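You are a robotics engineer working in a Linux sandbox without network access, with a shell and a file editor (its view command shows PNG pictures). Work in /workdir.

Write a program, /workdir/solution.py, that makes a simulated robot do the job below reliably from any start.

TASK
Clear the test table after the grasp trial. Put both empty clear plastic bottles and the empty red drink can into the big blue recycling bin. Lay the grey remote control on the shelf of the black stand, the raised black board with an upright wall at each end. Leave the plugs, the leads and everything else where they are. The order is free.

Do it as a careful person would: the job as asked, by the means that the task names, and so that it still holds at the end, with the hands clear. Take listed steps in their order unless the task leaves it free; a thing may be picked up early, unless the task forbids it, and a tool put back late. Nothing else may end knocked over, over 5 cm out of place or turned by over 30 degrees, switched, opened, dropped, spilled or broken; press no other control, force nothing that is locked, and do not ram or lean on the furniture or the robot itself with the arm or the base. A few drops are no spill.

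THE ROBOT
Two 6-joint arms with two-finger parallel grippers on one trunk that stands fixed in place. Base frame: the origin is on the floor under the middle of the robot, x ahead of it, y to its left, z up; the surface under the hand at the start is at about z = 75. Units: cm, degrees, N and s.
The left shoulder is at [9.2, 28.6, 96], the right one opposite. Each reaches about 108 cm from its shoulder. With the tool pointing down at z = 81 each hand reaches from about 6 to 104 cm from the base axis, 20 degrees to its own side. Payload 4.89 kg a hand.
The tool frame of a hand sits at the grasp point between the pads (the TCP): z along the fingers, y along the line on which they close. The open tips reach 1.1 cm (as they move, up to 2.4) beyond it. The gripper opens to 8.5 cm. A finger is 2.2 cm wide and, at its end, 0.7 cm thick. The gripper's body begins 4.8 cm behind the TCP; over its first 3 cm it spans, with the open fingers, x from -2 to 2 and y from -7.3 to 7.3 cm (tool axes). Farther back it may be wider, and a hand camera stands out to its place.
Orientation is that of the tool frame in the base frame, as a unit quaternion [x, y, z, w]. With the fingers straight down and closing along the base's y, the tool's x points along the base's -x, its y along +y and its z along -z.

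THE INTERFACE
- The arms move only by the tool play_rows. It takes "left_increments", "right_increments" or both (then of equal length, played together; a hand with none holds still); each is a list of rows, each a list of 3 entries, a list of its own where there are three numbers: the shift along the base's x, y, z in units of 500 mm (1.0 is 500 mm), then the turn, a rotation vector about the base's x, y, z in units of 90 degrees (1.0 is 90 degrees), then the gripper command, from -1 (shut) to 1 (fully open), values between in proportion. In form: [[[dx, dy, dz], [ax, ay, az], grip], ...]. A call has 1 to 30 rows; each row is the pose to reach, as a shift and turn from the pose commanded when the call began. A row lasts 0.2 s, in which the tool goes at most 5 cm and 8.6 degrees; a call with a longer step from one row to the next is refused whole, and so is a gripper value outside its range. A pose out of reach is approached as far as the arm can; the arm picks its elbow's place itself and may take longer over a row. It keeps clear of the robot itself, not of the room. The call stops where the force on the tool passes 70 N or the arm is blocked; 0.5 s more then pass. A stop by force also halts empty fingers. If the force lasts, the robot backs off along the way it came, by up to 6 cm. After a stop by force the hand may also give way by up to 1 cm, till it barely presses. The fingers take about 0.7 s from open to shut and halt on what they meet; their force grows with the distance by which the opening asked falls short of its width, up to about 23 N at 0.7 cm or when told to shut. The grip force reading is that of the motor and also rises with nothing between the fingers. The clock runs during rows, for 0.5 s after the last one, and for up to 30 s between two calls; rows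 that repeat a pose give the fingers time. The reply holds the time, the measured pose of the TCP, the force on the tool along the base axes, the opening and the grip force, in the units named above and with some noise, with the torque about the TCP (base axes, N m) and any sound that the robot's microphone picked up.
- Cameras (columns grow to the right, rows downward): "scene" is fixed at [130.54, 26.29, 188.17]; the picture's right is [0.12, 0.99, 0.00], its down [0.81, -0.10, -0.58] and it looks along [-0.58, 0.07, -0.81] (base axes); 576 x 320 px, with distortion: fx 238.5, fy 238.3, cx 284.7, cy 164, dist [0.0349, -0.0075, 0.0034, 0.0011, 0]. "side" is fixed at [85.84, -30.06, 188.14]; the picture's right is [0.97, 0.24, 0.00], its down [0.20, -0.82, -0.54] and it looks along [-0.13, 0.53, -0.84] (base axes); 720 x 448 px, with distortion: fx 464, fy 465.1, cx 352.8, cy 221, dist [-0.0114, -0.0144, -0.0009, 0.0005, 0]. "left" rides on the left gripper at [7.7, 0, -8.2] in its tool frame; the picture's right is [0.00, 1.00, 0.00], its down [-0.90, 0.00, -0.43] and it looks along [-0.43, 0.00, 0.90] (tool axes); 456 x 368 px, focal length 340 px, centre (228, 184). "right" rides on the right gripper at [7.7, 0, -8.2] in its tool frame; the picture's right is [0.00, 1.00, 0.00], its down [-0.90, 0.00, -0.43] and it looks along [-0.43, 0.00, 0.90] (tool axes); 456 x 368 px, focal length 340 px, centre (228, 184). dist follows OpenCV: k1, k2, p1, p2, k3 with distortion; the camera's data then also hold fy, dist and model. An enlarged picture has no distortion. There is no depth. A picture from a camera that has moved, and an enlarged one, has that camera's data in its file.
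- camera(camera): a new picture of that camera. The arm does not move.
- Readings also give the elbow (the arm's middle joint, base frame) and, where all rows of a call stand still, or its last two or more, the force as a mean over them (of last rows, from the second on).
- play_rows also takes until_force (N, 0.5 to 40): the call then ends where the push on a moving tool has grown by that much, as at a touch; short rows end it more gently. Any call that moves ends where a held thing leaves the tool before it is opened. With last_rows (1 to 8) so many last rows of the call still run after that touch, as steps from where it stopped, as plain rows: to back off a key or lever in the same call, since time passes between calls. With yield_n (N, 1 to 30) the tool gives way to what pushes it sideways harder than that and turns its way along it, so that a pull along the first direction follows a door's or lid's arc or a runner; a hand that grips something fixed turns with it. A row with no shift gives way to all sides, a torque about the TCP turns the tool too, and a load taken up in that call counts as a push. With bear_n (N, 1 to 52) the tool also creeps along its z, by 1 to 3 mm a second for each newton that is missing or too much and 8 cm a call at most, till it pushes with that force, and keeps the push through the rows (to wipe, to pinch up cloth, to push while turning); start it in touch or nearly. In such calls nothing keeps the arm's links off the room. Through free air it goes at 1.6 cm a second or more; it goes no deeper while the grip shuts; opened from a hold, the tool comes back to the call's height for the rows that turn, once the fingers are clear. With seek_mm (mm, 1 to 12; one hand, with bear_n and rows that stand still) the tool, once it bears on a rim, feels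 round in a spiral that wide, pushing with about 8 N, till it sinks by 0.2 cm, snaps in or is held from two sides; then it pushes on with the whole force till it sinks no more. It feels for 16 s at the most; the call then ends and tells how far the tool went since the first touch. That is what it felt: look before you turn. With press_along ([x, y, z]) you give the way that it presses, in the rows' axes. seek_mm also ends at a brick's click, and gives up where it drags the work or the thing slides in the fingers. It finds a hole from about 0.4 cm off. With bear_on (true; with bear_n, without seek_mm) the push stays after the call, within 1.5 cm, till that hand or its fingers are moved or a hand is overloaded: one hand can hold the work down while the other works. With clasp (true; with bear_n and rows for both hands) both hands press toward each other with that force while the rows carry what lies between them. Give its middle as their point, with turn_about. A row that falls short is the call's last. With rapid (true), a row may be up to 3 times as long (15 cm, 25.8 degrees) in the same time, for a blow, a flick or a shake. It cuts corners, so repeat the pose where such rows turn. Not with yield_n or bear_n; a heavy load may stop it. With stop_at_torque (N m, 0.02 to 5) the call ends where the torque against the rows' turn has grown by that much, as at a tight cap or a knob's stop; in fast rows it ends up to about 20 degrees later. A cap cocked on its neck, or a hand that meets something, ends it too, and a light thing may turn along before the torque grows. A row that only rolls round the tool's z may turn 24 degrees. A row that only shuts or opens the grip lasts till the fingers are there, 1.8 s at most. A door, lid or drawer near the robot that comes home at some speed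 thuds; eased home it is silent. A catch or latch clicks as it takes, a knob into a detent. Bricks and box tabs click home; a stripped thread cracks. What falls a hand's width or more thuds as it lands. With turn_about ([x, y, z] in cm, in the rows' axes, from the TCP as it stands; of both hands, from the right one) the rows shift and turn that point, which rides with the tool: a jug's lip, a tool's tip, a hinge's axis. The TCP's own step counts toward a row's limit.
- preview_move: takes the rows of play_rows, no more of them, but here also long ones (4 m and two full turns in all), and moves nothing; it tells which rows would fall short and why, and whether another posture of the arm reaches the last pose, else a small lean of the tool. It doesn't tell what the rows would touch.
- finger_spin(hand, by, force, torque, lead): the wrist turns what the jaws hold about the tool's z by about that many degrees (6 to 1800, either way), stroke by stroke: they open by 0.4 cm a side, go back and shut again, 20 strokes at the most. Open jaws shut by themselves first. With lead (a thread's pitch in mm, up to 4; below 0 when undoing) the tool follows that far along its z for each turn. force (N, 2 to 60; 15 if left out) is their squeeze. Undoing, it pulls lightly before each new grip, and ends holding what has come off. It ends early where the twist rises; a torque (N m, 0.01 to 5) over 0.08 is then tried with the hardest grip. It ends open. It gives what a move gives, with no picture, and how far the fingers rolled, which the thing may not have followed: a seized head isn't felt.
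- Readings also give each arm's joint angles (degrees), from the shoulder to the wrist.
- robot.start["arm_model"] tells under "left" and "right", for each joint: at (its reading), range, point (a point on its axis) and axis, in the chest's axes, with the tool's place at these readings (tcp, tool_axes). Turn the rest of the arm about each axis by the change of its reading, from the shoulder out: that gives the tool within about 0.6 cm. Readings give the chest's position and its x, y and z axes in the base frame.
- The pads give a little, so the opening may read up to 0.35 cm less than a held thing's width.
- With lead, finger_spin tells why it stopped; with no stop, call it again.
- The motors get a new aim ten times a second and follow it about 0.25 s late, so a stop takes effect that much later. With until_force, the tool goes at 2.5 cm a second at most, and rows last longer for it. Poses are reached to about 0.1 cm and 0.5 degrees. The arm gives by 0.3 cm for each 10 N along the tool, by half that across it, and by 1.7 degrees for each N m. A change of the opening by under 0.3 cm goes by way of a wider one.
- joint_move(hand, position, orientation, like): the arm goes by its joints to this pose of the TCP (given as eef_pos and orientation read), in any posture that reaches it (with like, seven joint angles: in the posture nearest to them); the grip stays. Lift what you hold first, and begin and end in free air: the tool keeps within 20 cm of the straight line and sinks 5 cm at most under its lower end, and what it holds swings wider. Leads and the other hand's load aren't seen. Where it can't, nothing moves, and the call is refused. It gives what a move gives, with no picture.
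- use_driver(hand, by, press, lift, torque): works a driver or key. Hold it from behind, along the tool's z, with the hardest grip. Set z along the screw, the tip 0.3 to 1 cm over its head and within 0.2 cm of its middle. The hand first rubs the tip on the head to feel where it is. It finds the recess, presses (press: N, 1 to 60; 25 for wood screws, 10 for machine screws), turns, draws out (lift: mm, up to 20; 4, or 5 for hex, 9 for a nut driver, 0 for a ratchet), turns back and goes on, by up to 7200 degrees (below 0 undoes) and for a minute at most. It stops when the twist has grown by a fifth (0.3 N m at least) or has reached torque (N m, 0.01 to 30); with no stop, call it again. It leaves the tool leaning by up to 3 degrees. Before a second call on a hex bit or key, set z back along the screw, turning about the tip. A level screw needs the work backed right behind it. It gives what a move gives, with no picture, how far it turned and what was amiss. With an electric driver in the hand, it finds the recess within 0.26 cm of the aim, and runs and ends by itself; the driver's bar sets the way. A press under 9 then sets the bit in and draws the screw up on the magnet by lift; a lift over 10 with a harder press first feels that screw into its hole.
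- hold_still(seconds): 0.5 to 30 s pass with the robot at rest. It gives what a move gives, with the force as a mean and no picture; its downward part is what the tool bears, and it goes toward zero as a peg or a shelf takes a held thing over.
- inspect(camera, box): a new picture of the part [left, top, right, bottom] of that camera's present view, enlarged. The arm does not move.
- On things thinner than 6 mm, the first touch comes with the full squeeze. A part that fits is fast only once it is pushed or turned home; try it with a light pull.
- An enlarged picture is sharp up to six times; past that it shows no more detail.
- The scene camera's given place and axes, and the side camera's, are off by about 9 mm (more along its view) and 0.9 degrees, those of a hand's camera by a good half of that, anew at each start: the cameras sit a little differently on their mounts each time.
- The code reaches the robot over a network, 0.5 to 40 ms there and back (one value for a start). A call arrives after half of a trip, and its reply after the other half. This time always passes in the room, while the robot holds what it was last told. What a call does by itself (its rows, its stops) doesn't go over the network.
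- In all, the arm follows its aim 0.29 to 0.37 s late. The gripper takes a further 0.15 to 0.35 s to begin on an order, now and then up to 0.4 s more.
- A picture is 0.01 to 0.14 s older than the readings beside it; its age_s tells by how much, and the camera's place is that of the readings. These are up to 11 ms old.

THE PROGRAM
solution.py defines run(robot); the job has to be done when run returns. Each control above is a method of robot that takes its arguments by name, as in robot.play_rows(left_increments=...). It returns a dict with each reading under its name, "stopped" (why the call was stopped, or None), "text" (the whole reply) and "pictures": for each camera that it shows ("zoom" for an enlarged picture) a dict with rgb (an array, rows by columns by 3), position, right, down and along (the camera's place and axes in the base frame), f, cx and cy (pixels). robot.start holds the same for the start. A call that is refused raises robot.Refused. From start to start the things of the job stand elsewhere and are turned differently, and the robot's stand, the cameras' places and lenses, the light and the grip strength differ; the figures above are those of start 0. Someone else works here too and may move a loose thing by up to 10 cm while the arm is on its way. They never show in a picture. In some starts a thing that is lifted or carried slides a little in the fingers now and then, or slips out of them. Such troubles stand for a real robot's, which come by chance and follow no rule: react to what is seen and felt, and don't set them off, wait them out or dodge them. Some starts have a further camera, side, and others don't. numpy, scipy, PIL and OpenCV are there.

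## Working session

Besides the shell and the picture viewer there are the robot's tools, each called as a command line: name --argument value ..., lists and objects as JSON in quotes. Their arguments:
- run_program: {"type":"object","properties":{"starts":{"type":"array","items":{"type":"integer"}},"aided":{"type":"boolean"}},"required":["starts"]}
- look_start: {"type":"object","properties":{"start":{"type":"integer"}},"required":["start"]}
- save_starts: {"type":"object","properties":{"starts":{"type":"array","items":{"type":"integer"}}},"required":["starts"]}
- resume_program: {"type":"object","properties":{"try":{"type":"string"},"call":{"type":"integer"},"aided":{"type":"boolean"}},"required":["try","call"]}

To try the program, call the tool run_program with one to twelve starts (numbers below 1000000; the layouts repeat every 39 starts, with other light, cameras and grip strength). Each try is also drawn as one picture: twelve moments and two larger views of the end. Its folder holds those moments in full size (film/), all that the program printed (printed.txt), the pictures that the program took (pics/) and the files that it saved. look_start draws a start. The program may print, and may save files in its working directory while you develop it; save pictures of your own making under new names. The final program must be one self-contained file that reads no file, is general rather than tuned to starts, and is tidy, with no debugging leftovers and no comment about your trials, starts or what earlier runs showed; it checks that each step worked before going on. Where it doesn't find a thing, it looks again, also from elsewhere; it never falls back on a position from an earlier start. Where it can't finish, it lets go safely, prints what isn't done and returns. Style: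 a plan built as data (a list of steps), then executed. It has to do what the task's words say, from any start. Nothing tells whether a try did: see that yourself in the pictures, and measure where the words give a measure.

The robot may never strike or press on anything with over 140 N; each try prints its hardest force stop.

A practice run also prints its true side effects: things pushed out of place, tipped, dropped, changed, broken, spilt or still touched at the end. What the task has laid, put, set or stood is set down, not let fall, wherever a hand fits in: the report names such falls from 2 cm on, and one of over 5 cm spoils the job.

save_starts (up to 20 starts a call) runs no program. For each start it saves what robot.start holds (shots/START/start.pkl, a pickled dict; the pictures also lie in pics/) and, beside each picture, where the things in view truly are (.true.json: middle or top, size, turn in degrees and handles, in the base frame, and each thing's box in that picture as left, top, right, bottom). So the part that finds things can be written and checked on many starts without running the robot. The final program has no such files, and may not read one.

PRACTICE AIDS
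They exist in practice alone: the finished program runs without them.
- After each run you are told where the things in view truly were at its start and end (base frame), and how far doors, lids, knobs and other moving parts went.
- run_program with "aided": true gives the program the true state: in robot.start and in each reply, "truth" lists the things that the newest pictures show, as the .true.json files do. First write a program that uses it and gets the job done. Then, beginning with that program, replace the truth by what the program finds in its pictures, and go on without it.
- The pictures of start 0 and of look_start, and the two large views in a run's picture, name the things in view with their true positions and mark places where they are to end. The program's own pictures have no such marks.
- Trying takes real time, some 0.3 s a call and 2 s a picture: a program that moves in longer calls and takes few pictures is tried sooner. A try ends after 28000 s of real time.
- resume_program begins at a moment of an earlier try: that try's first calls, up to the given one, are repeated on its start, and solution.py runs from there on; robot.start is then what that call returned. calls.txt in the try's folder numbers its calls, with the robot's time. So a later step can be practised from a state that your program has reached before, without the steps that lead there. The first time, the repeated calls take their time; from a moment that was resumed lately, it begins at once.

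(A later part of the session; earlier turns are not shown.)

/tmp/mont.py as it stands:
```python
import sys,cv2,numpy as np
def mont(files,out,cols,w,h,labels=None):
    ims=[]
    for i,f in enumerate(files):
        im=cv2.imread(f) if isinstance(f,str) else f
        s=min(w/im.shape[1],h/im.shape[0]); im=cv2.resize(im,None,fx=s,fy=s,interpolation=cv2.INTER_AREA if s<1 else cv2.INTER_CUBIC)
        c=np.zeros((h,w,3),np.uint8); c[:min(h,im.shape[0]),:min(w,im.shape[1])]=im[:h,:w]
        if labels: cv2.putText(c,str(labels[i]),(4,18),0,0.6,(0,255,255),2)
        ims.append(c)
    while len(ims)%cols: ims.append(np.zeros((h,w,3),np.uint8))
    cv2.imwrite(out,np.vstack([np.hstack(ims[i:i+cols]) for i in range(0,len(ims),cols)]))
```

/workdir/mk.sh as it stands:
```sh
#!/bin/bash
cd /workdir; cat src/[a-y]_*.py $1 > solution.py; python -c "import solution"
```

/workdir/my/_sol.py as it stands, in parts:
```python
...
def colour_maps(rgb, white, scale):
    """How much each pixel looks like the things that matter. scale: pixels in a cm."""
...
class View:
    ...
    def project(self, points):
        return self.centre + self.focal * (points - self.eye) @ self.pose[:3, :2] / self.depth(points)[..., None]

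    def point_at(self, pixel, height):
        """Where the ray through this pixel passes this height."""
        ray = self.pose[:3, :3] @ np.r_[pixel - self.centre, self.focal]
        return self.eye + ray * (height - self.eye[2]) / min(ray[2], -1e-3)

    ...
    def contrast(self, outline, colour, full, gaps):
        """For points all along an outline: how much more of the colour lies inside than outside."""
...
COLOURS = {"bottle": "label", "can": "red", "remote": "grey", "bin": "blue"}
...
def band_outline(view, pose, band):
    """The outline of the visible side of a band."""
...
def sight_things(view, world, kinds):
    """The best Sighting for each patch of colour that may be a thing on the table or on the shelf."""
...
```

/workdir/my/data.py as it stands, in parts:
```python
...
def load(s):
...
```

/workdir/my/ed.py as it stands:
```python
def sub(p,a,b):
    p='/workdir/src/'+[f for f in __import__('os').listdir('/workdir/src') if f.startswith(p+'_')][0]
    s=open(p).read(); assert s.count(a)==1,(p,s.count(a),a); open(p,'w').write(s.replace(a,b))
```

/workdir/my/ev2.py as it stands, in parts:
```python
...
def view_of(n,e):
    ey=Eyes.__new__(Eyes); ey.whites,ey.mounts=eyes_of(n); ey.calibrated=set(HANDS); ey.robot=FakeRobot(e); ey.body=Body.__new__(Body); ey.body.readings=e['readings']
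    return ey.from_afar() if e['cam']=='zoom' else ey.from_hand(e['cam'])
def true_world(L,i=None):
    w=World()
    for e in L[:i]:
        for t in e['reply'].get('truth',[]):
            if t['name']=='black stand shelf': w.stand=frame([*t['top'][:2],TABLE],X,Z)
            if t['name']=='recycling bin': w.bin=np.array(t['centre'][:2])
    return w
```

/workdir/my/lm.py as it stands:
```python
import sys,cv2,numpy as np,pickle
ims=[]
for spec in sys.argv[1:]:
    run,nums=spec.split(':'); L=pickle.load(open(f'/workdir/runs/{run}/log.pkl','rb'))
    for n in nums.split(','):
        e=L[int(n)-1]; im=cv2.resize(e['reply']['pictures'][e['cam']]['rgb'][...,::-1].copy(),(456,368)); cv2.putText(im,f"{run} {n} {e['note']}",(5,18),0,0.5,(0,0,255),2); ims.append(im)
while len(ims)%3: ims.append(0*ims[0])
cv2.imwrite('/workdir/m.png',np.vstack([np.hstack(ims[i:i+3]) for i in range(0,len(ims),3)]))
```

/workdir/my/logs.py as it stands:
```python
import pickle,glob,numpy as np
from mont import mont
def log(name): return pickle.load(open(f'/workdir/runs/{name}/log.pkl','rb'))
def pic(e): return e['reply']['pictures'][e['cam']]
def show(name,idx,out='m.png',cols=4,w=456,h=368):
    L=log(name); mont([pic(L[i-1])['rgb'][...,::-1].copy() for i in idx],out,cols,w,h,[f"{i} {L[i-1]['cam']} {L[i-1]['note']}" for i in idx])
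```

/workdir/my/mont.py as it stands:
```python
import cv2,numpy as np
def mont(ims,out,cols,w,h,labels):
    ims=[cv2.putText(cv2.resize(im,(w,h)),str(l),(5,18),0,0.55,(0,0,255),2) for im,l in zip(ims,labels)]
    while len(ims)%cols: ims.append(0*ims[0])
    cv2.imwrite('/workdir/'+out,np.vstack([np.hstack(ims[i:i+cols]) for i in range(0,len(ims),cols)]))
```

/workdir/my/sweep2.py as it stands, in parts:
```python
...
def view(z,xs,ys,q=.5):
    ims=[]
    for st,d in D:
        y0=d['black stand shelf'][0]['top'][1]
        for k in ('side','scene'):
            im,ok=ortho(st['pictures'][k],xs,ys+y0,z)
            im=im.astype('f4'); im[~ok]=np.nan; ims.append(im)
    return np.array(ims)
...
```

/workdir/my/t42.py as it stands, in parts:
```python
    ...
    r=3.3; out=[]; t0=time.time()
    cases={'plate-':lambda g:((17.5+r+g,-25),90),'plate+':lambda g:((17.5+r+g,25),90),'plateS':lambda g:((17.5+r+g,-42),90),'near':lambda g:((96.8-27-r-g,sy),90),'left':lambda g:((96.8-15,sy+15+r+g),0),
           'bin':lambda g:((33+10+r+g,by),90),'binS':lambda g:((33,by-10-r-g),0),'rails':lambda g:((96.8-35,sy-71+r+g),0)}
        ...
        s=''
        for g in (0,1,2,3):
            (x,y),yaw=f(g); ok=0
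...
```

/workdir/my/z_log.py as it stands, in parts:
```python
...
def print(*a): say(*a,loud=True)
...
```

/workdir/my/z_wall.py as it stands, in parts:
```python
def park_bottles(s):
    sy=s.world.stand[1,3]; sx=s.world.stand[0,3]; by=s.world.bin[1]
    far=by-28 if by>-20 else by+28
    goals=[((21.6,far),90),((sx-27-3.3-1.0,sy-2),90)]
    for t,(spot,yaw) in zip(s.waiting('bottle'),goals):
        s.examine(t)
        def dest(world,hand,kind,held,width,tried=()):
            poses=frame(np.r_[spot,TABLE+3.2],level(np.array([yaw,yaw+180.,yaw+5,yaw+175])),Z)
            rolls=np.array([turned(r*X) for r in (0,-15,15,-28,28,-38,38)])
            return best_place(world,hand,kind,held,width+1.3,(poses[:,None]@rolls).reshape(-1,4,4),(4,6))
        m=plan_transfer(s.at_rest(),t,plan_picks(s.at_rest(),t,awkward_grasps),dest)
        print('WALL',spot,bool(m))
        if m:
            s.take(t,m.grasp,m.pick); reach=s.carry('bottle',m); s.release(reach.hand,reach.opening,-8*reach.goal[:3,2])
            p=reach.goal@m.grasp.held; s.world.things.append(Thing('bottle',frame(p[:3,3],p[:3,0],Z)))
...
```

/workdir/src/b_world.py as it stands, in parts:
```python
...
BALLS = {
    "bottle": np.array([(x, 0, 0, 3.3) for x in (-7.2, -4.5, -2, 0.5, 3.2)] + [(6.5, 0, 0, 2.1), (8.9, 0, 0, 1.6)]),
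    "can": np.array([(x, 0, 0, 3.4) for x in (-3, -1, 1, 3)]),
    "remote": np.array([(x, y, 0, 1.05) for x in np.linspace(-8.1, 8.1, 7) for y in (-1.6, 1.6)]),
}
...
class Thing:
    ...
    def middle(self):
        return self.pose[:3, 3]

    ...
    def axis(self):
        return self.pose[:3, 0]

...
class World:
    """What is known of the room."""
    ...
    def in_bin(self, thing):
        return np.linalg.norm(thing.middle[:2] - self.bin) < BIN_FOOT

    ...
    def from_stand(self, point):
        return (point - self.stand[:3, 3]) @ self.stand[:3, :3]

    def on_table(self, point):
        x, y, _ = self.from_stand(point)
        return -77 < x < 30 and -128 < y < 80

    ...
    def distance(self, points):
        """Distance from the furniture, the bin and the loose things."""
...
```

run_program --starts '[3,23,0]' --aided true

```text
start 3: the program ran to its end; ended at 1654 s after 575 calls; force stops 0; side effects: none; picture: runs/025_start3/film.png
truly, at the start (base frame, cm): water bottle middle [69.4, -34.9, 78.1], turned -121.0 degrees; recycling bin middle [31.9, 3.8, 88.5], turned 87.0 degrees; water bottle middle [83.1, -19.7, 78.1], turned -21.0 degrees; drink can middle [65.4, 24.2, 81.1], turned 121.0 degrees; remote control middle [101.8, -27.5, 75.9], turned 84.0 degrees; black stand shelf top [96.8, 14.8, 100.6], turned -90.0 degrees
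truly, at the end (base frame, cm): water bottle middle [22.3, -24.0, 78.1], turned 179.0 degrees; recycling bin middle [31.9, 3.8, 88.5], turned 87.0 degrees; water bottle middle [66.0, 13.4, 78.1], turned -4.0 degrees; drink can middle [28.2, 1.6, 81.5], turned -25.0 degrees; remote control middle [82.5, 15.3, 101.5], turned 84.0 degrees; black stand shelf top [96.8, 14.8, 100.6], turned -90.0 degrees
truly, parts that move: rail carriage slides from 0 (shut) to 90 (open) mm: 0 at the start, 0 to 0 on the way, 0 at the end; remote brighter button slides from 0 (shut) to 1 (open) mm: -0 at the start, -0 to -0 on the way, -0 at the end; remote page one button slides from 0 (shut) to 1 (open) mm: -0 at the start, -0 to -0 on the way, -0 at the end; remote page three button slides from 0 (shut) to 1 (open) mm: -0 at the start, -0 to -0 on the way, -0 at the end; remote page four button slides from 0 (shut) to 1 (open) mm: -0 at the start, -0 to -0 on the way, -0 at the end; remote page two button slides from 0 (shut) to 1 (open) mm: -0 at the start, -0 to -0 on the way, -0 at the end; remote dimmer button slides from 0 (shut) to 1 (open) mm: -0 at the start, -0 to -0 on the way, -0 at the end; remote power button slides from 0 (shut) to 1 (open) mm: -0 at the start, -0 to -0 on the way, -0 at the end
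116 p22 WALL (21.6, np.float64(-23.90340154719587)) True
170 p24 WALL (np.float64(66.28037462176302), np.float64(13.128610302481327)) True
236 p29 the bottle is not where it was seen; trying again
264 p33 the bottle is not where it was seen; trying again
489 p63 the bottle is not where it was seen; trying again
1654 p226 Not done: put one bottle into the bin (the bottle is not to be seen)
1654 p226 Not done: put the other bottle into the bin (the bottle is not to be seen)

start 23: the program ran to its end; ended at 3366 s after 1151 calls; force stops 0; side effects: none; picture: runs/025_start23/film.png
truly, at the start (base frame, cm): water bottle middle [69.4, -34.9, 78.1], turned -121.0 degrees; recycling bin middle [34.4, -3.1, 88.5], turned -99.0 degrees; water bottle middle [83.1, -19.7, 78.1], turned -21.0 degrees; drink can middle [61.0, 35.0, 81.1], turned -47.0 degrees; remote control middle [102.0, -26.9, 75.9], turned -50.0 degrees; black stand shelf top [96.8, 14.8, 100.6], turned -90.0 degrees
truly, at the end (base frame, cm): water bottle middle [22.2, -31.4, 78.1], turned 179.0 degrees; recycling bin middle [34.4, -3.1, 88.5], turned -99.0 degrees; water bottle middle [66.0, 13.9, 78.1], turned -4.0 degrees; drink can middle [30.3, -0.8, 81.5], turned 4.0 degrees; remote control middle [82.5, 16.0, 101.5], turned 84.0 degrees; black stand shelf top [96.8, 14.8, 100.6], turned -90.0 degrees
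truly, parts that move: turntable run button slides from 0 (shut) to 2 (open) mm: -0 at the start, -0 to -0 on the way, -0 at the end; turntable platter turns from 0 (shut) to 360 (open) degrees: 0 at the start, 0 to 0 on the way, 0 at the end; rail carriage slides from 0 (shut) to 90 (open) mm: 0 at the start, 0 to 0 on the way, 0 at the end; remote page two button slides from 0 (shut) to 1 (open) mm: -0 at the start, -0 to -0 on the way, -0 at the end; remote page four button slides from 0 (shut) to 1 (open) mm: -0 at the start, -0 to -0 on the way, -0 at the end; remote page three button slides from 0 (shut) to 1 (open) mm: -0 at the start, -0 to -0 on the way, -0 at the end; remote dimmer button slides from 0 (shut) to 1 (open) mm: -0 at the start, -0 to -0 on the way, -0 at the end; remote page one button slides from 0 (shut) to 1 (open) mm: -0 at the start, -0 to -0 on the way, -0 at the end
85 p21 the fingers missed the can; trying again
156 p28 WALL (21.6, np.float64(-31.243166708639684)) True
203 p30 WALL (np.float64(66.02869452918358), np.float64(13.649461826230047)) True
270 p35 the bottle is not where it was seen; trying again
298 p39 the bottle is not where it was seen; trying again
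502 p69 the bottle is not where it was seen; trying again
714 p99 the bottle is not where it was seen; trying again
929 p129 the bottle is not where it was seen; trying again
1141 p159 the bottle is not where it was seen; trying again
1353 p189 the bottle is not where it was seen; trying again
1766 p245 the bottle is not where it was seen; trying again
1982 p275 the bottle is not where it was seen; trying again
2192 p305 the bottle is not where it was seen; trying again
2399 p335 the bottle is not where it was seen; trying again
3366 p472 Not done: put one bottle into the bin (the bottle is not to be seen)
3366 p472 Not done: put the other bottle into the bin (the bottle is not to be seen)

start 0: the program ran to its end; ended at 889 s after 334 calls; force stops 0; side effects: bottle is still touched; picture: runs/025_start0/film.png
truly, at the start (base frame, cm): water bottle middle [69.4, 5.1, 78.1], turned -121.0 degrees; recycling bin middle [35.0, 28.8, 88.5], turned -3.0 degrees; water bottle middle [83.1, 20.3, 78.1], turned -21.0 degrees; drink can middle [34.5, 53.1, 81.1], turned 78.0 degrees; remote control middle [101.9, 8.6, 75.9], turned -132.0 degrees; black stand shelf top [96.8, 54.8, 100.6], turned -90.0 degrees
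truly, at the end (base frame, cm): water bottle middle [19.1, 1.4, 78.0], turned 0.0 degrees; recycling bin middle [35.1, 28.6, 88.5], turned 4.0 degrees; water bottle middle [29.2, 27.7, 85.3], turned -147.0 degrees; drink can middle [34.0, 23.3, 81.5], turned -173.0 degrees; remote control middle [92.2, 54.4, 101.5], turned -120.0 degrees; black stand shelf top [96.8, 54.8, 100.6], turned -90.0 degrees
truly, parts that move: rail carriage slides from 0 (shut) to 90 (open) mm: 0 at the start, 0 to 0 on the way, 0 at the end; remote dimmer button slides from 0 (shut) to 1 (open) mm: -0 at the start, -0 to -0 on the way, -0 at the end; remote page two button slides from 0 (shut) to 1 (open) mm: -0 at the start, -0 to -0 on the way, -0 at the end; remote power button slides from 0 (shut) to 1 (open) mm: -0 at the start, -0 to -0 on the way, -0 at the end; arm supply main switch turns from 0 (shut) to 90 (open) degrees: 0 at the start, 0 to 0 on the way, 0 at the end; arm supply start button slides from 0 (shut) to 2 (open) mm: -0 at the start, -0 to -0 on the way, -0 at the end; remote page four button slides from 0 (shut) to 1 (open) mm: -0 at the start, -0 to -0 on the way, -0 at the end; remote brighter button slides from 0 (shut) to 1 (open) mm: -0 at the start, -0 to -0 on the way, -0 at the end
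133 p24 WALL (21.6, np.float64(0.9608947567109354)) True
187 p26 WALL (np.float64(66.00472668651993), np.float64(52.416763990223046)) False
211 p30 the bottle is not where it was seen; trying again
889 p121 Not done: put the other bottle into the bin (the bottle is not to be seen)
```

```bash
cd /workdir && python my/lm.py 025_start3:27,28,29,31,32,33 025_start0:28,29,30; sed -n 1,200p runs/025_start23/trace.txt | cut -c1-150 | grep -E "search|exam" | head -20
```

```text
58 p18 search remote[101.0,-26.6,76.0]129 err 1.1 -0d t0 | bottle[82.5,-19.5,78.2]-111 err 0.6 -0d t90 | bottle[68.9,-34.6,78.2]148 err 0.6 -0d t90 | 
62 p20 exam can[60.7,35.2,81.1]S err 0.4 0d t0
90 p24 exam can[55.0,35.3,81.1]S err 0.4 0d t0
156 p28 exam bottle[69.2,-34.9,78.2]148 err 0.2 -1d t90
203 p30 exam bottle[83.0,-19.9,78.2]-111 err 0.2 -0d t90
480 p65 search remote[101.0,-26.6,76.0]129 err 1.1 -0d t0 | bottle[66.1,13.6,78.2]-95 err 0.3 -1d t90
692 p95 search remote[101.0,-26.6,76.0]129 err 1.1 -0d t0 | bottle[66.1,13.6,78.2]-95 err 0.3 -1d t90
906 p125 search remote[101.0,-26.6,76.0]129 err 1.1 -0d t0 | bottle[66.0,13.6,78.2]-95 err 0.3 -2d t90
1117 p155 search remote[101.0,-26.6,76.0]129 err 1.1 -0d t0 | bottle[66.1,13.6,78.2]-95 err 0.3 -1d t90
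1328 p185 search remote[101.0,-26.6,76.0]129 err 1.1 -0d t0 | bottle[66.1,13.6,78.2]-95 err 0.3 -1d t90
1546 p215 search remote[101.0,-26.6,76.0]129 err 1.1 -0d t0
1741 p241 search remote[101.0,-26.6,76.0]129 err 1.1 -0d t0 | bottle[66.2,13.6,78.2]-95 err 0.3 -2d t90
1957 p271 search remote[101.0,-26.6,76.0]129 err 1.1 -0d t0 | bottle[66.1,13.7,78.2]-95 err 0.3 -1d t90
2167 p301 search remote[101.0,-26.6,76.0]129 err 1.1 -0d t0 | bottle[66.1,13.6,78.2]-95 err 0.3 -1d t90
2376 p331 search remote[101.0,-26.6,76.0]129 err 1.1 -0d t0 | bottle[66.1,13.6,78.2]-95 err 0.3 -1d t90
2594 p361 search remote[101.0,-26.6,76.0]129 err 1.1 -0d t0
2607 p363 exam remote[101.8,-27.0,76.0]129 err 0.2 -1d t0
2636 p366 exam remote[99.7,-32.5,76.0]168 err 0.2 -0d t0
2677 p368 exam remote[82.3,15.8,101.6]83 err 0.2 -0d t0
2847 p394 search remote[82.3,15.8,101.6]83 err 0.2 -0d t0
```

View /workdir/m.png

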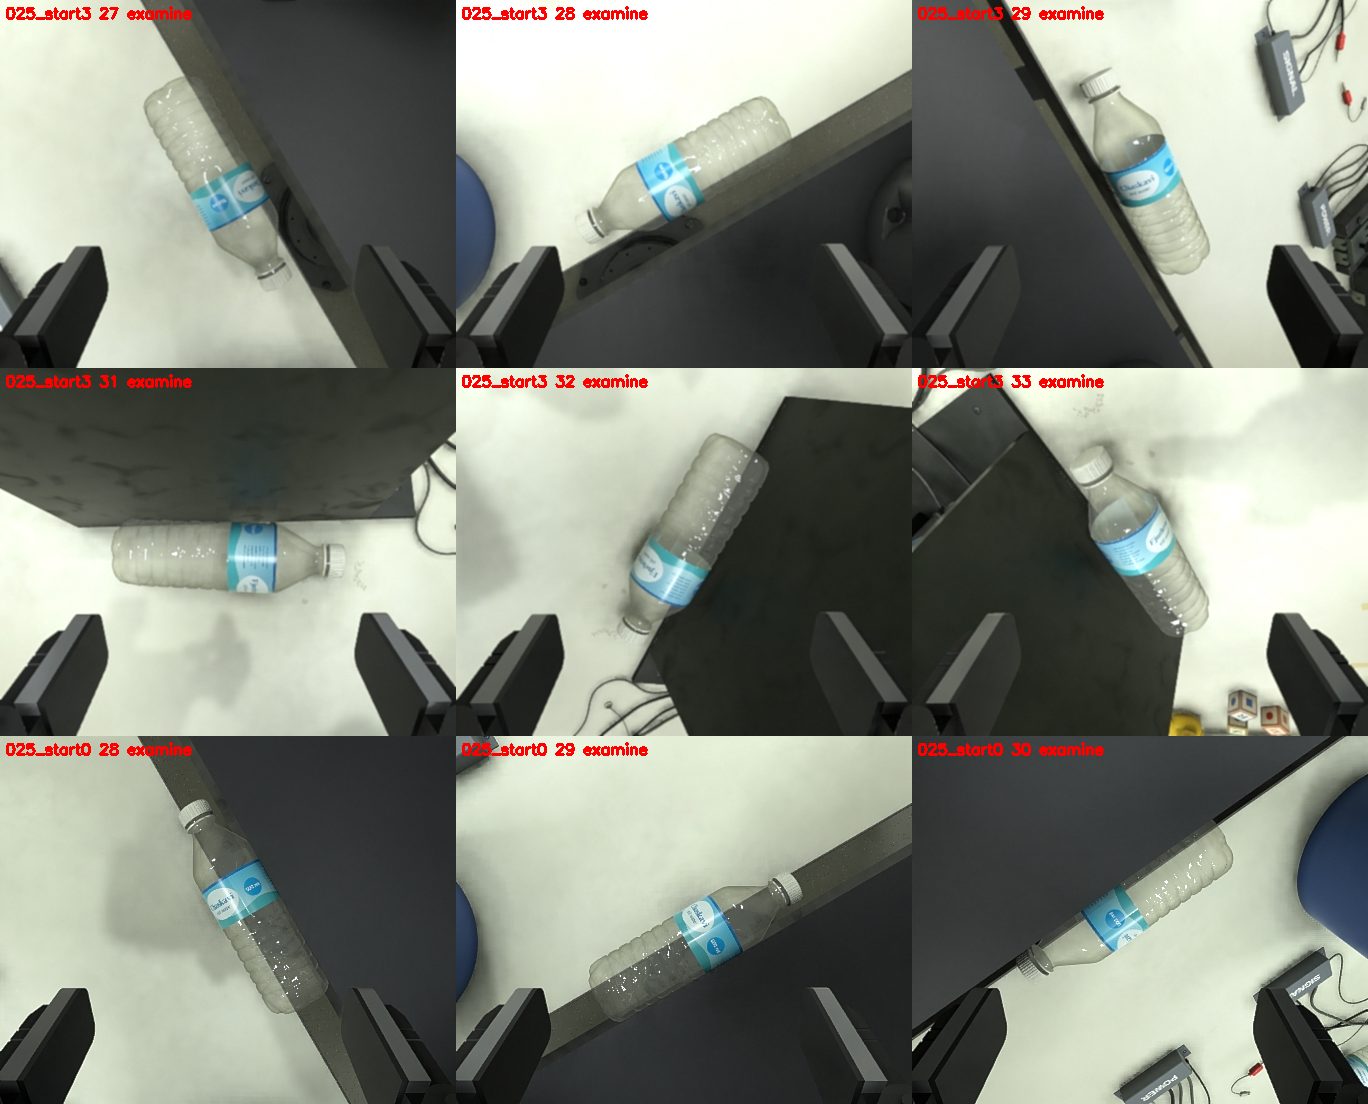

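```bash
cd /workdir/my && cat t36.py; echo ------; cat t37.py; echo -----; cat ev2.py; ls ../runs/*/log.pkl | wc -l; ls ../runs/*/eyes.pkl | cut -d/ -f3 | tr '\n' ' '
```

```text
from ev2 import *
from logs import log,pic
import sys
N={'remote':'remote control','can':'drink can','bottle':'water bottle'}
part=int(sys.argv[1]); kinds=sys.argv[2].split(',')
runs=sorted(r for r in os.listdir('/workdir/runs') if r[:3] in ('016','017','018','021','022','023','024','025') and os.path.exists(f'/workdir/runs/{r}/log.pkl'))
rows=[]
for run in runs[part::2]:
    L=log(run); w=true_world(L); w.leeway=10; last={}
    for i,e in enumerate(L[:130]):
        if e['cam']=='zoom' or e['note'] not in('search','examine'): continue
        v=view_of(run,e); T=e['reply'].get('truth',[])
        for kind in kinds:
            ts=[t for t in T if t['name']==N[kind]]
            for s in sight_things(v,w,[kind]):
                th=s.thing; extra=None
                if s.seen<0.6 or w.in_bin(th): continue
                t=min(ts,key=lambda t:np.linalg.norm(t['centre']-th.middle),default=None)
                err=np.linalg.norm(t['centre']-th.middle) if t else 99
                if kind=='remote':
                    P=np.array([(x,y,0.9) for x in np.linspace(-7.5,7.5,16) for y in (-1.8,-.9,0,.9,1.8)]); uv=v.project(place_points(th.pose,P))
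                    sh=v.sample('shade',uv); f=[np.nanmedian(sh),np.nanstd(sh),np.nanmean(np.maximum(v.sample('grey',uv),v.sample('pale',uv)))]
                else:
                    o=band_outline(v,th.pose,BANDS[kind].mean(0)); uv=np.concatenate([o.mean(0)+k*(o-o.mean(0)) for k in (0.2,0.5,0.8)])
                    f=[np.nanmean(v.sample(COLOURS[kind],uv)),np.nanmedian(v.sample('shade',uv)),World(w.stand,leeway=30).distance(place_points(th.pose,BALLS[kind][:,:3])).min()]
                rows.append(dict(run=run,i=i+1,note=e['note'],kind=kind,q=s.quality,cue=s.cue,seen=s.seen,err=err,f=np.round(np.array(f,float),2),extra=extra,at=w.from_stand(th.middle).round(),tilt=t and t['tilt']))
pickle.dump(rows,open(f'cand{part}.pkl','wb'))
------
import pickle,sys,numpy as np
R=[r for p in (0,1) for r in pickle.load(open(f'cand{p}.pkl','rb'))]
n=int(sys.argv[1])
for kind in sorted({r['kind'] for r in R}):
    T=sorted((r for r in R if r['kind']==kind and r['err']<2.5),key=lambda r:r['q']); F=sorted((r for r in R if r['kind']==kind and r['err']>8),key=lambda r:-r['q'])
    print(kind,len(T),len(F),'q pct',np.percentile([r['q'] for r in T],[2,10,50]).round(2),'f pct',np.nanpercentile([r['f'] for r in T if r['q']>0.2],[0,2,50,98,100],axis=0).T.round(2).tolist())
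    for tag,S in (('T',T[:n]),('F',F[:n])):
        for r in S: print(' ',tag,r['run'].replace('start',''),r['i'],r['note'][0],f"{r['q']:.2f} s{r['seen']:.1f} e{r['err']:.1f}",r['f'].tolist(),r['at'].astype(int).tolist())
-----
from ev import *
def eyes_of(n): return pickle.load(open(f'/workdir/runs/{n}/eyes.pkl','rb'))
class FakeRobot:
    def __init__(s,e): s.e=e; s.start={'pictures':{'scene':dict(pic(e))}}
    def camera(s,camera): return s.e['reply']
    def inspect(s,camera,box): return s.e['reply']
def view_of(n,e):
    ey=Eyes.__new__(Eyes); ey.whites,ey.mounts=eyes_of(n); ey.calibrated=set(HANDS); ey.robot=FakeRobot(e); ey.body=Body.__new__(Body); ey.body.readings=e['readings']
    return ey.from_afar() if e['cam']=='zoom' else ey.from_hand(e['cam'])
def true_world(L,i=None):
    w=World()
    for e in L[:i]:
        for t in e['reply'].get('truth',[]):
            if t['name']=='black stand shelf': w.stand=frame([*t['top'][:2],TABLE],X,Z)
            if t['name']=='recycling bin': w.bin=np.array(t['centre'][:2])
    return w
47
016_start1 016_start7 016_start9 017_start0 017_start17 017_start21 017_start30 017_start33 017_start7 018_start42 018_start43 018_start44 018_start45 018_start47 018_start49 018_start50 018_start51 018_start52 018_start53 018_start54 018_start55 021_start18 021_start27 022_start1 022_start17 022_start23 022_start24 022_start27 022_start3 023_start23 024_start17 025_start0 025_start23 025_start3 
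```

```bash
cd /workdir/my && cat > t43.py <<'E'
# bottle sightings, old cue against new cue, on logged pictures
from ev2 import *
from logs import log,pic
import sys,_sol
part=int(sys.argv[1]); THR=[float(a) for a in sys.argv[2:]]
runs=sorted(r for r in os.listdir('/workdir/runs') if r[:3] in ('016','017','018','021','022','025') and os.path.exists(f'/workdir/runs/{r}/log.pkl'))
rows=[]
for run in runs[part::2]:
    L=log(run); w=true_world(L); w.leeway=10
    for i,e in enumerate(L[:70]):
        if e['cam']=='zoom' or e['note'] not in('search','examine'): continue
        v=view_of(run,e); T=e['reply'].get('truth',[]); ts=[t for t in T if t['name']=='water bottle']
        base=v.maps['shade'].copy(); dark=v.maps['dark']
        for thr in THR:
            v.maps['shade']=np.where(0.9-0.7*dark>thr,base,np.nan).astype(np.float32) if thr else base
            for s in sight_things(v,w,['bottle']):
                th=s.thing
                if w.in_bin(th): continue
                t=min(ts,key=lambda t:np.linalg.norm(t['centre']-th.middle),default=None)
                err=np.linalg.norm(t['centre']-th.middle) if t else 99
                a=0 if th.standing or not t else (np.degrees(np.arctan2(th.axis[1],th.axis[0]))-t['yaw']+90+90)%180-90
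                rows.append(dict(run=run,i=i+1,note=e['note'],thr=thr,q=s.quality,seen=s.seen,err=err,a=a,at=th.middle.round()))
pickle.dump(rows,open(f'cand{part}.pkl','wb'))
E
cat > t44.py <<'E'
import pickle,sys,numpy as np
R=[r for p in (0,1) for r in pickle.load(open(f'cand{p}.pkl','rb'))]
for thr in sorted({r['thr'] for r in R}):
    B=[r for r in R if r['thr']==thr and r['seen']>0.6]
    for tag,sel in (('norm',lambda r:r['run'][:3]!='025'),('wall',lambda r:r['run'][:3]=='025' and (r['at'][0]<24 or abs(r['at'][0]-66)<2 and r['at'][1]>5))):
        for note in ('examine','search'):
            S=[r for r in B if sel(r) and r['note']==note]; T=[r for r in S if r['err']<2.5]; ok=[r for r in T if r['q']>0.26]
            print(thr,tag,note,'true',len(T),'believed',len(ok),'err',np.percentile([r['err'] for r in ok] or [0],[50,90,99]).round(2),'ang',np.percentile([abs(r['a']) for r in ok] or [0],[50,90,99]).round(1),'false',sum(r['q']>0.26 and r['err']>=2.5 for r in S))
    for r in sorted((r for r in B if r['err']>=2.5),key=lambda r:-r['q'])[:5]: print('    F',r['run'],r['i'],r['note'],round(r['q'],2),round(r['seen'],2),round(r['err'],1),r['at'])
E
python -c "import lib"; export OMP_NUM_THREADS=1; (timeout 570 python t43.py 0 0 0.4 0.5 & timeout 570 python t43.py 1 0 0.4 0.5; wait); python t44.py
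```

```text
Traceback (most recent call last):
  File "/workdir/my/t44.py", line 3, in <module>
    for thr in sorted({r['thr'] for r in R}):
                       ~^^^^^^^
KeyError: 'thr'
```

```bash
cd /workdir/my && export OMP_NUM_THREADS=1; (python t43.py 0 0 0.42 & python t43.py 1 0 0.42; wait); python t44.py
```

```text
0.0 norm examine true 116 believed 115 err [0.19 1.42 1.79] ang [0.3 0.8 1.5] false 0
0.0 norm search true 98 believed 97 err [0.31 0.58 0.77] ang [0.4 0.9 1.3] false 0
0.0 wall examine true 7 believed 0 err [0. 0. 0.] ang [0. 0. 0.] false 0
0.0 wall search true 8 believed 3 err [0.33 0.49 0.53] ang [1.2 1.5 1.5] false 0
    F 025_start0 49 search 0.24 0.91 3.6 [20. -2. 78.]
    F 017_start0 24 examine 0.19 0.75 3.3 [85. 18. 78.]
    F 025_start23 37 examine 0.17 0.98 4.9 [66.  9. 78.]
    F 016_start9 33 examine 0.15 0.71 2.8 [85.  8. 78.]
    F 025_start3 69 search 0.15 0.95 3.6 [66. 10. 78.]
0.42 norm examine true 115 believed 115 err [0.19 1.42 1.8 ] ang [0.3 0.7 1.5] false 0
0.42 norm search true 100 believed 99 err [0.31 0.56 0.78] ang [0.4 0.8 1.3] false 0
0.42 wall examine true 18 believed 17 err [0.18 0.29 1.16] ang [0.6 1.8 2.3] false 0
0.42 wall search true 22 believed 20 err [0.57 1.34 1.63] ang [1.  1.6 1.8] false 0
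    F 017_start0 24 examine 0.19 0.75 3.3 [85. 18. 78.]
    F 016_start9 33 examine 0.15 0.71 2.8 [85.  8. 78.]
    F 025_start3 48 search 0.1 0.71 7.6 [65. 11. 85.]
    F 022_start17 68 search 0.1 0.65 138.3 [103. 110.  78.]
    F 025_start3 47 search 0.08 0.88 3.1 [65. 11. 78.]
```

```bash
cd /workdir/my && python - <<'E'
from ed import sub
sub('e','''        "shade": -np.log(low),
''','''        "shade": -np.log(low),
        "tint": np.where(high > 0.42, -np.log(low), np.nan),  # clear plastic shows only against something light
''')
sub('f','''    shade = view.contrast(hull, "shade", 0.2, gaps)
    return [view.contrast(band_outline(view, pose, band), COLOURS[kind], 1, gaps), abs(shade) if kind == "can" else shade]''',
'''    shade = abs(view.contrast(hull, "shade", 0.2, gaps)) if kind == "can" else view.contrast(hull, "tint", 0.2, gaps)
    return [view.contrast(band_outline(view, pose, band), COLOURS[kind], 1, gaps), shade]''')
E
cat > t45.py <<'E'
from ev2 import *
from logs import log,pic
ims=[]
for run,idx in (('025_start0',(28,29,30)),('025_start3',(27,28,29))):
    L=log(run)
    for i in idx:
        e=L[i-1]; v=view_of(run,e); im=(255*(pic(e)['rgb'][...,::-1]/255.)**0.5).astype(np.uint8).copy()
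        y0=v.point_at(v.centre,78)[1]
        for (x,z),c in (((17.5,80),(0,0,255)),((16,80),(0,255,0)),((16,78),(255,0,0)),((20,75),(0,255,255))):
            for p in v.project(np.array([(x,y,z) for y in np.arange(y0-20,y0+20,1.5)])): cv2.circle(im,tuple(np.round(p).astype(int).tolist()),1,c,-1)
        ims.append(im)
cv2.imwrite('/workdir/m.png',np.vstack([np.hstack(ims[:3]),np.hstack(ims[3:])]))
E
python t45.py; python -c "
from lib import *
import numpy as np
print(colour_maps(np.zeros((50,50,3),np.uint8),np.ones(3,np.float32)*200,3)['tint'].dtype)"
```

```text
float32
```

View /workdir/m.png

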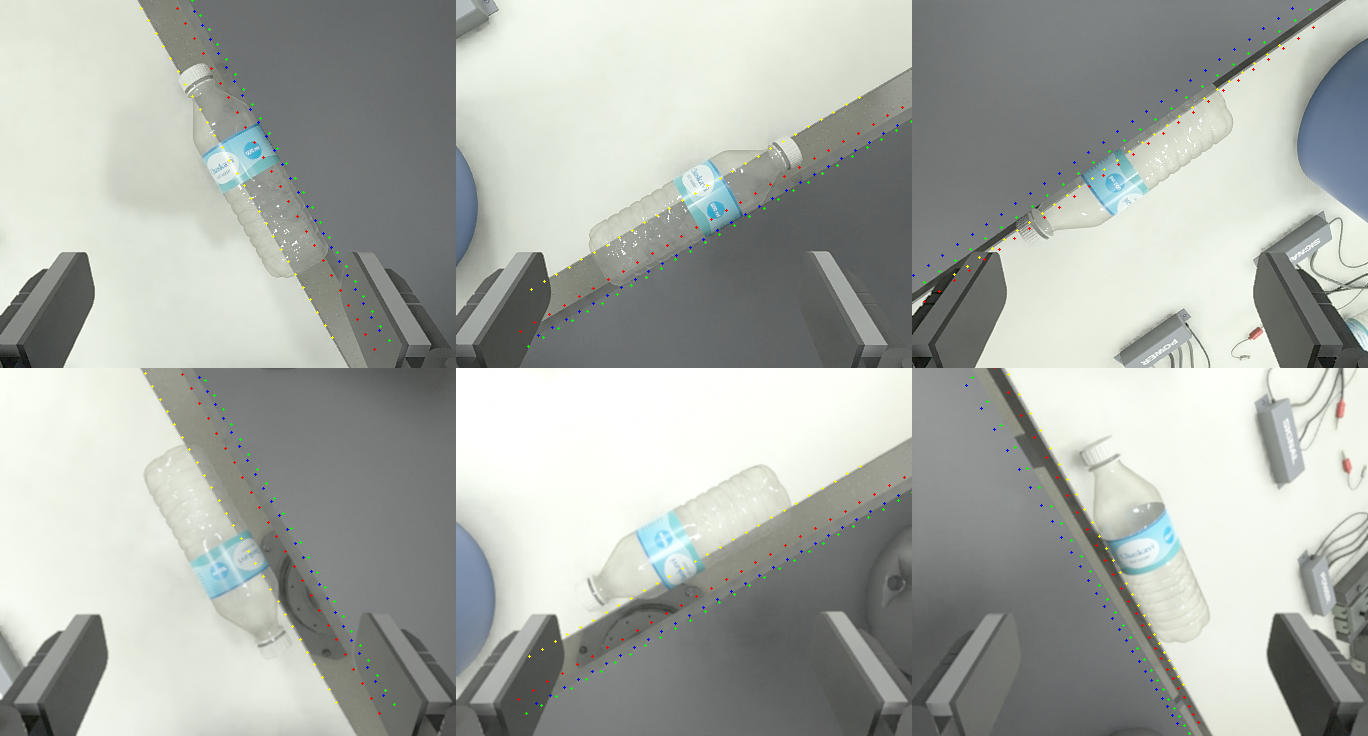

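```bash
cd /workdir/my && python - <<'E'
from ed import sub
sub('b','(-16, 17.5, -56, 56, -10, 5)','(-16, 16.2, -56, 56, -10, 6.5)')
sub('b','''    def on_table(self, point):
        x, y, _ = self.from_stand(point)
        return -77 < x < 30 and -128 < y < 80''','''    def on_table(self, point, overhang):
        x, y, _ = self.from_stand(point)
        return -77 - overhang < x < 30 and -128 < y < 80''')
sub('f','''    furniture = World(world.stand, leeway=0 if thing.kind == "remote" else world.leeway)  # only the others roll into clutter
    return world.on_table(thing.middle) and furniture.distance(thing.middle[None]) > BALLS[thing.kind][0, 3] - 1.1''',
'''    rolls = thing.kind != "remote"  # into the clutter, or into the gap between the table and the robot
    room = World(world.stand, leeway=world.leeway * rolls).distance(thing.middle[None])
    return world.on_table(thing.middle, 3 * rolls) and room > BALLS[thing.kind][0, 3] - 1.1''')
sub('f','world.on_table(view.point_at(pixel, floor + 3)):','world.on_table(view.point_at(pixel, floor + 3), 4):')
E
sed -i 's/17\.5+r+g/16+r+g/g; s/for g in (0,1,2,3)/for g in (-0.3,0,0.5,1,2)/' t42.py; OMP_NUM_THREADS=1 timeout 500 python -u t42.py
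```

```text
14.8 can plate- 22222 | plate+ 22222 | plateS 22222 | near 00022 | left 00022 | bin 00012 | binS 00022 | rails 00022 20
14.8 bottle plate- 22222 | plate+ 22222 | plateS 22222 | near 01222 | left 02222 | bin 22222 | binS 22222 | rails 02222 29
54.8 can plate- 22222 | plate+ 22222 | plateS 22222 | near 00000 | left 00002 | bin 00002 | binS 00022 | rails 00022 21
54.8 bottle plate- 22222 | plate+ 22222 | plateS 22222 | near 00222 | left 00112 | bin 22222 | binS 22222 | rails 02222 31
bottle ('left', np.float64(2.3853400747529623), np.float64(2.2432307425312024), array([-0.23, -0.12, -0.97]), array([-7. , -0. ,  0.8]), functools.partial(<function reach_to_lay at 0x7fcf21b9f6a0>, spot=array([35.4, 31. ]))) 1.4306869506835938
can ('left', np.float64(0.16924930855436146), np.float64(2.3905140697151706), array([ 0.13, -0.6 , -0.79]), array([3.5, 0. , 0.8]), functools.partial(<function reach_to_lay at 0x7fcf21b9f6a0>, spot=array([53.4, 23.6]))) 0.6294872760772705
```

```bash
cd /workdir && sed -i 's/(21.6,far)/(20.4,far)/' my/z_wall.py && ./mk.sh "my/z_log.py my/z_wall.py"
```

```text
(no output)
```

run_program --starts '[3,0,22]' --aided true

```text
start 3: the program ran to its end; ended at 700 s after 275 calls; force stops 0; side effects: none; picture: runs/026_start3/film.png
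truly, at the start (base frame, cm): water bottle middle [69.4, -34.9, 78.1], turned -121.0 degrees; recycling bin middle [31.9, 3.8, 88.5], turned 87.0 degrees; water bottle middle [83.1, -19.7, 78.1], turned -21.0 degrees; drink can middle [65.4, 24.2, 81.1], turned 121.0 degrees; remote control middle [101.8, -27.5, 75.9], turned 84.0 degrees; black stand shelf top [96.8, 14.8, 100.6], turned -90.0 degrees
truly, at the end (base frame, cm): water bottle middle [31.9, 9.0, 85.5], turned -172.0 degrees; recycling bin middle [31.9, 3.8, 88.5], turned 87.0 degrees; water bottle middle [36.1, 1.3, 85.5], turned 15.0 degrees; drink can middle [28.1, 1.4, 81.5], turned -23.0 degrees; remote control middle [82.5, 15.2, 101.5], turned 84.0 degrees; black stand shelf top [96.8, 14.8, 100.6], turned -90.0 degrees
truly, parts that move: remote brighter button slides from 0 (shut) to 1 (open) mm: -0 at the start, -0 to -0 on the way, -0 at the end; remote page one button slides from 0 (shut) to 1 (open) mm: -0 at the start, -0 to -0 on the way, -0 at the end; remote page three button slides from 0 (shut) to 1 (open) mm: -0 at the start, -0 to -0 on the way, -0 at the end; rail carriage slides from 0 (shut) to 90 (open) mm: 0 at the start, 0 to 0 on the way, 0 at the end; turntable run button slides from 0 (shut) to 2 (open) mm: -0 at the start, -0 to -0 on the way, -0 at the end; turntable platter turns from 0 (shut) to 360 (open) degrees: 0 at the start, 0 to 0 on the way, 0 at the end; remote power button slides from 0 (shut) to 1 (open) mm: -0 at the start, -0 to -0 on the way, -0 at the end; remote dimmer button slides from 0 (shut) to 1 (open) mm: -0 at the start, -0 to -0 on the way, -0 at the end
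120 p22 WALL (20.4, np.float64(-23.93041768308167)) True
162 p23 touch 1.5 11.6
174 p24 WALL (np.float64(66.242542130094), np.float64(13.138111860785411)) True
236 p28 the bottle is out of reach; trying again
247 p30 exam bottle[66.2,12.4,78.2]-94 err 1.2 -0d t90
255 p31 the bottle is out of reach; trying again
494 p44 exam bottle[65.9,12.3,78.2]-94 err 1.4 -1d t90
700 p57 All is done.

start 0: the program ran to its end; ended at 775 s after 274 calls; force stops 0; side effects: bottle is still touched; picture: runs/026_start0/film.png
truly, at the start (base frame, cm): water bottle middle [69.4, 5.1, 78.1], turned -121.0 degrees; recycling bin middle [35.0, 28.8, 88.5], turned -3.0 degrees; water bottle middle [83.1, 20.3, 78.1], turned -21.0 degrees; drink can middle [34.5, 53.1, 81.1], turned 78.0 degrees; remote control middle [101.9, 8.6, 75.9], turned -132.0 degrees; black stand shelf top [96.8, 54.8, 100.6], turned -90.0 degrees
truly, at the end (base frame, cm): water bottle middle [19.1, 0.2, 78.0], turned 0.0 degrees; recycling bin middle [35.1, 28.6, 88.5], turned 4.0 degrees; water bottle middle [31.1, 32.1, 85.5], turned -160.0 degrees; drink can middle [33.6, 23.5, 81.5], turned -167.0 degrees; remote control middle [91.9, 54.2, 101.5], turned -120.0 degrees; black stand shelf top [96.8, 54.8, 100.6], turned -90.0 degrees
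truly, parts that move: rail carriage slides from 0 (shut) to 90 (open) mm: 0 at the start, 0 to 0 on the way, 0 at the end; remote dimmer button slides from 0 (shut) to 1 (open) mm: -0 at the start, -0 to -0 on the way, -0 at the end; remote page two button slides from 0 (shut) to 1 (open) mm: -0 at the start, -0 to -0 on the way, -0 at the end; remote power button slides from 0 (shut) to 1 (open) mm: -0 at the start, -0 to -0 on the way, -0 at the end; remote brighter button slides from 0 (shut) to 1 (open) mm: -0 at the start, -0 to -0 on the way, -0 at the end; remote page four button slides from 0 (shut) to 1 (open) mm: -0 at the start, -0 to -0 on the way, -0 at the end; remote page one button slides from 0 (shut) to 1 (open) mm: -0 at the start, -0 to -0 on the way, -0 at the end; remote page three button slides from 0 (shut) to 1 (open) mm: -0 at the start, -0 to -0 on the way, -0 at the end
137 p24 WALL (20.4, np.float64(0.9428240167047441)) True
192 p26 WALL (np.float64(65.7241300528659), np.float64(52.3894843263519)) False
211 p29 the bottle is out of reach; trying again
292 p37 the bottle is out of reach; trying again
307 p40 the bottle is out of reach; trying again
323 p43 the bottle is out of reach; trying again
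338 p46 the bottle is out of reach; trying again
353 p49 the bottle is out of reach; trying again
369 p52 the bottle is out of reach; trying again
588 p70 the bottle is out of reach; trying again
603 p73 the bottle is out of reach; trying again
618 p76 the bottle is out of reach; trying again
633 p79 the bottle is out of reach; trying again
648 p82 the bottle is out of reach; trying again
664 p85 the bottle is out of reach; trying again
688 p88 the bottle is out of reach; trying again
703 p91 the bottle is out of reach; trying again
719 p94 the bottle is out of reach; trying again
733 p97 the bottle is out of reach; trying again
748 p100 the bottle is out of reach; trying again
764 p103 the bottle is out of reach; trying again
776 p103 Not done: put the other bottle into the bin (the bottle is out of reach)

start 22: the program ran to its end; ended at 800 s after 284 calls; force stops 1, the hardest at 156 N; side effects: none; picture: runs/026_start22/film.png
truly, at the start (base frame, cm): water bottle middle [69.4, -39.9, 78.1], turned -121.0 degrees; recycling bin middle [32.9, -1.8, 88.5], turned -99.0 degrees; water bottle middle [83.1, -24.7, 78.1], turned -21.0 degrees; drink can middle [35.6, 25.4, 81.1], turned 34.0 degrees; remote control middle [102.2, -31.3, 75.9], turned 39.0 degrees; black stand shelf top [96.8, 9.8, 100.6], turned -90.0 degrees
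truly, at the end (base frame, cm): water bottle middle [32.0, -7.4, 85.5], turned 72.0 degrees; recycling bin middle [28.1, -2.5, 88.5], turned -122.0 degrees; water bottle middle [30.4, 3.2, 85.5], turned 90.0 degrees; drink can middle [23.4, -3.7, 81.5], turned 51.0 degrees; remote control middle [82.3, 10.3, 101.5], turned 72.0 degrees; black stand shelf top [96.8, 9.8, 100.6], turned -90.0 degrees
truly, parts that move: turntable run button slides from 0 (shut) to 2 (open) mm: -0 at the start, -0 to -0 on the way, -0 at the end; remote page three button slides from 0 (shut) to 1 (open) mm: -0 at the start, -0 to -0 on the way, -0 at the end; remote page one button slides from 0 (shut) to 1 (open) mm: -0 at the start, -0 to -0 on the way, -0 at the end; rail carriage slides from 0 (shut) to 90 (open) mm: 0 at the start, 0 to 0 on the way, 0 at the end; remote brighter button slides from 0 (shut) to 1 (open) mm: -0 at the start, -0 to -0 on the way, -0 at the end; remote page two button slides from 0 (shut) to 1 (open) mm: -0 at the start, -0 to -0 on the way, -0 at the end; remote dimmer button slides from 0 (shut) to 1 (open) mm: -0 at the start, -0 to -0 on the way, -0 at the end; remote power button slides from 0 (shut) to 1 (open) mm: -0 at the start, -0 to -0 on the way, -0 at the end
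81 p19 STOP stopped in row 29 (right hand): the force on the tool passed its limit at 156 N (the readings are fr
81 p19 stopped in row 29 (right hand): the force on the tool passed its limit at 156 N (the readings are from after the stop); the commanded pose is now the measured one; trying again
97 p23 the can is not where it was seen; trying again
106 p26 BIN SEEMED MOVED
192 p31 the can slipped out of the fingers; trying again
313 p41 WALL (20.4, np.float64(-30.580636083139442)) True
345 p42 touch 1.5 9.8
357 p43 WALL (np.float64(65.98168627181514), np.float64(8.068907871766417)) True
426 p47 the bottle is out of reach; trying again
442 p50 the bottle is out of reach; trying again
522 p56 the bottle seems to have been moved; trying again
738 p71 the remote slipped out of the fingers; trying again
800 p76 All is done.
800 p76 stops so far: 1, the hardest at 156 N
```

```bash
cd /workdir && cut -c1-260 runs/026_start22/trace.txt | head -16; sed -n 28,52p runs/026_start22/calls.txt | cut -c1-200; ls runs/026_start22/film; python my/lm.py 026_start22:17,18,19,20,21,22
```

```text
26 p9 bin[33.0,-2.0,75.0]S err 0.3 0d t0
39 p14 stand [97.3 10.1] 0.0 0.61
53 p16 search remote[102.0,-31.2,76.0]38 err 0.2 -1d t0 | bottle[83.1,-24.6,78.2]-110 err 0.1 0d t90 | bottle[69.4,-39.6,78.2]148 err 0.3 -1d t90 | can[35.7,25.6,81.1]S err 0.3 0d t0
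65 p19 exam can[35.6,25.3,81.1]S err 0.1 0d t0
65 p19   direct r t24 y0.00 o3 2.1 1.8
81 p19 STOP stopped in row 29 (right hand): the force on the tool passed its limit at 156 N (the readings are fr
81 p19 stopped in row 29 (right hand): the force on the tool passed its limit at 156 N (the readings are from after the stop); the commanded pose is now the measured one; trying again
97 p23 the can is not where it was seen; trying again
100 p24 search remote[102.0,-31.2,76.0]38 err 0.2 -1d t0 | bottle[83.1,-24.6,78.2]-110 err 0.1 0d t90 | bottle[69.4,-39.6,78.2]148 err 0.3 -1d t90 | can[30.5,44.6,78.3]-109 err 0.4 2d t90
106 p26 bin[28.0,-2.3,75.0]S err 0.1 0d t0
106 p26 BIN SEEMED MOVED
112 p27 exam can[30.6,44.9,78.3]69 err 0.1 1d t90
112 p27   reach_onto_table l t28 y-0.00 o2 2.4 2.1
167 p30 exam can[35.3,42.5,81.1]S err 0.2 0d t0
167 p30   direct l t24 y0.00 o3 2.2 1.8
192 p31 STOP stopped in row 23 (left hand): the held thing left the tool; the commanded pose is now the measured 
28 46.6 s camera
29 53.0 s play_rows
30 53.0 s camera
31 54.1 s inspect
32 57.9 s play_rows
33 57.9 s camera
34 64.7 s play_rows
35 64.7 s camera
36 73.4 s play_rows
37 81.0 s play_rows
38 81.0 s inspect
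39 83.6 s play_rows
40 83.7 s camera
41 88.6 s play_rows
42 88.7 s camera
43 96.0 s play_rows
44 96.9 s play_rows
45 96.9 s camera
46 100.0 s play_rows
47 100.0 s camera
48 100.5 s inspect
49 105.9 s play_rows
50 105.9 s camera
51 111.8 s play_rows
52 111.8 s camera
00_0s.png
01_30s.png
02_65s.png
03_106s.png
04_140s.png
05_180s.png
06_232s.png
07_308s.png
08_390s.png
09_522s.png
10_651s.png
11_800s.png
```

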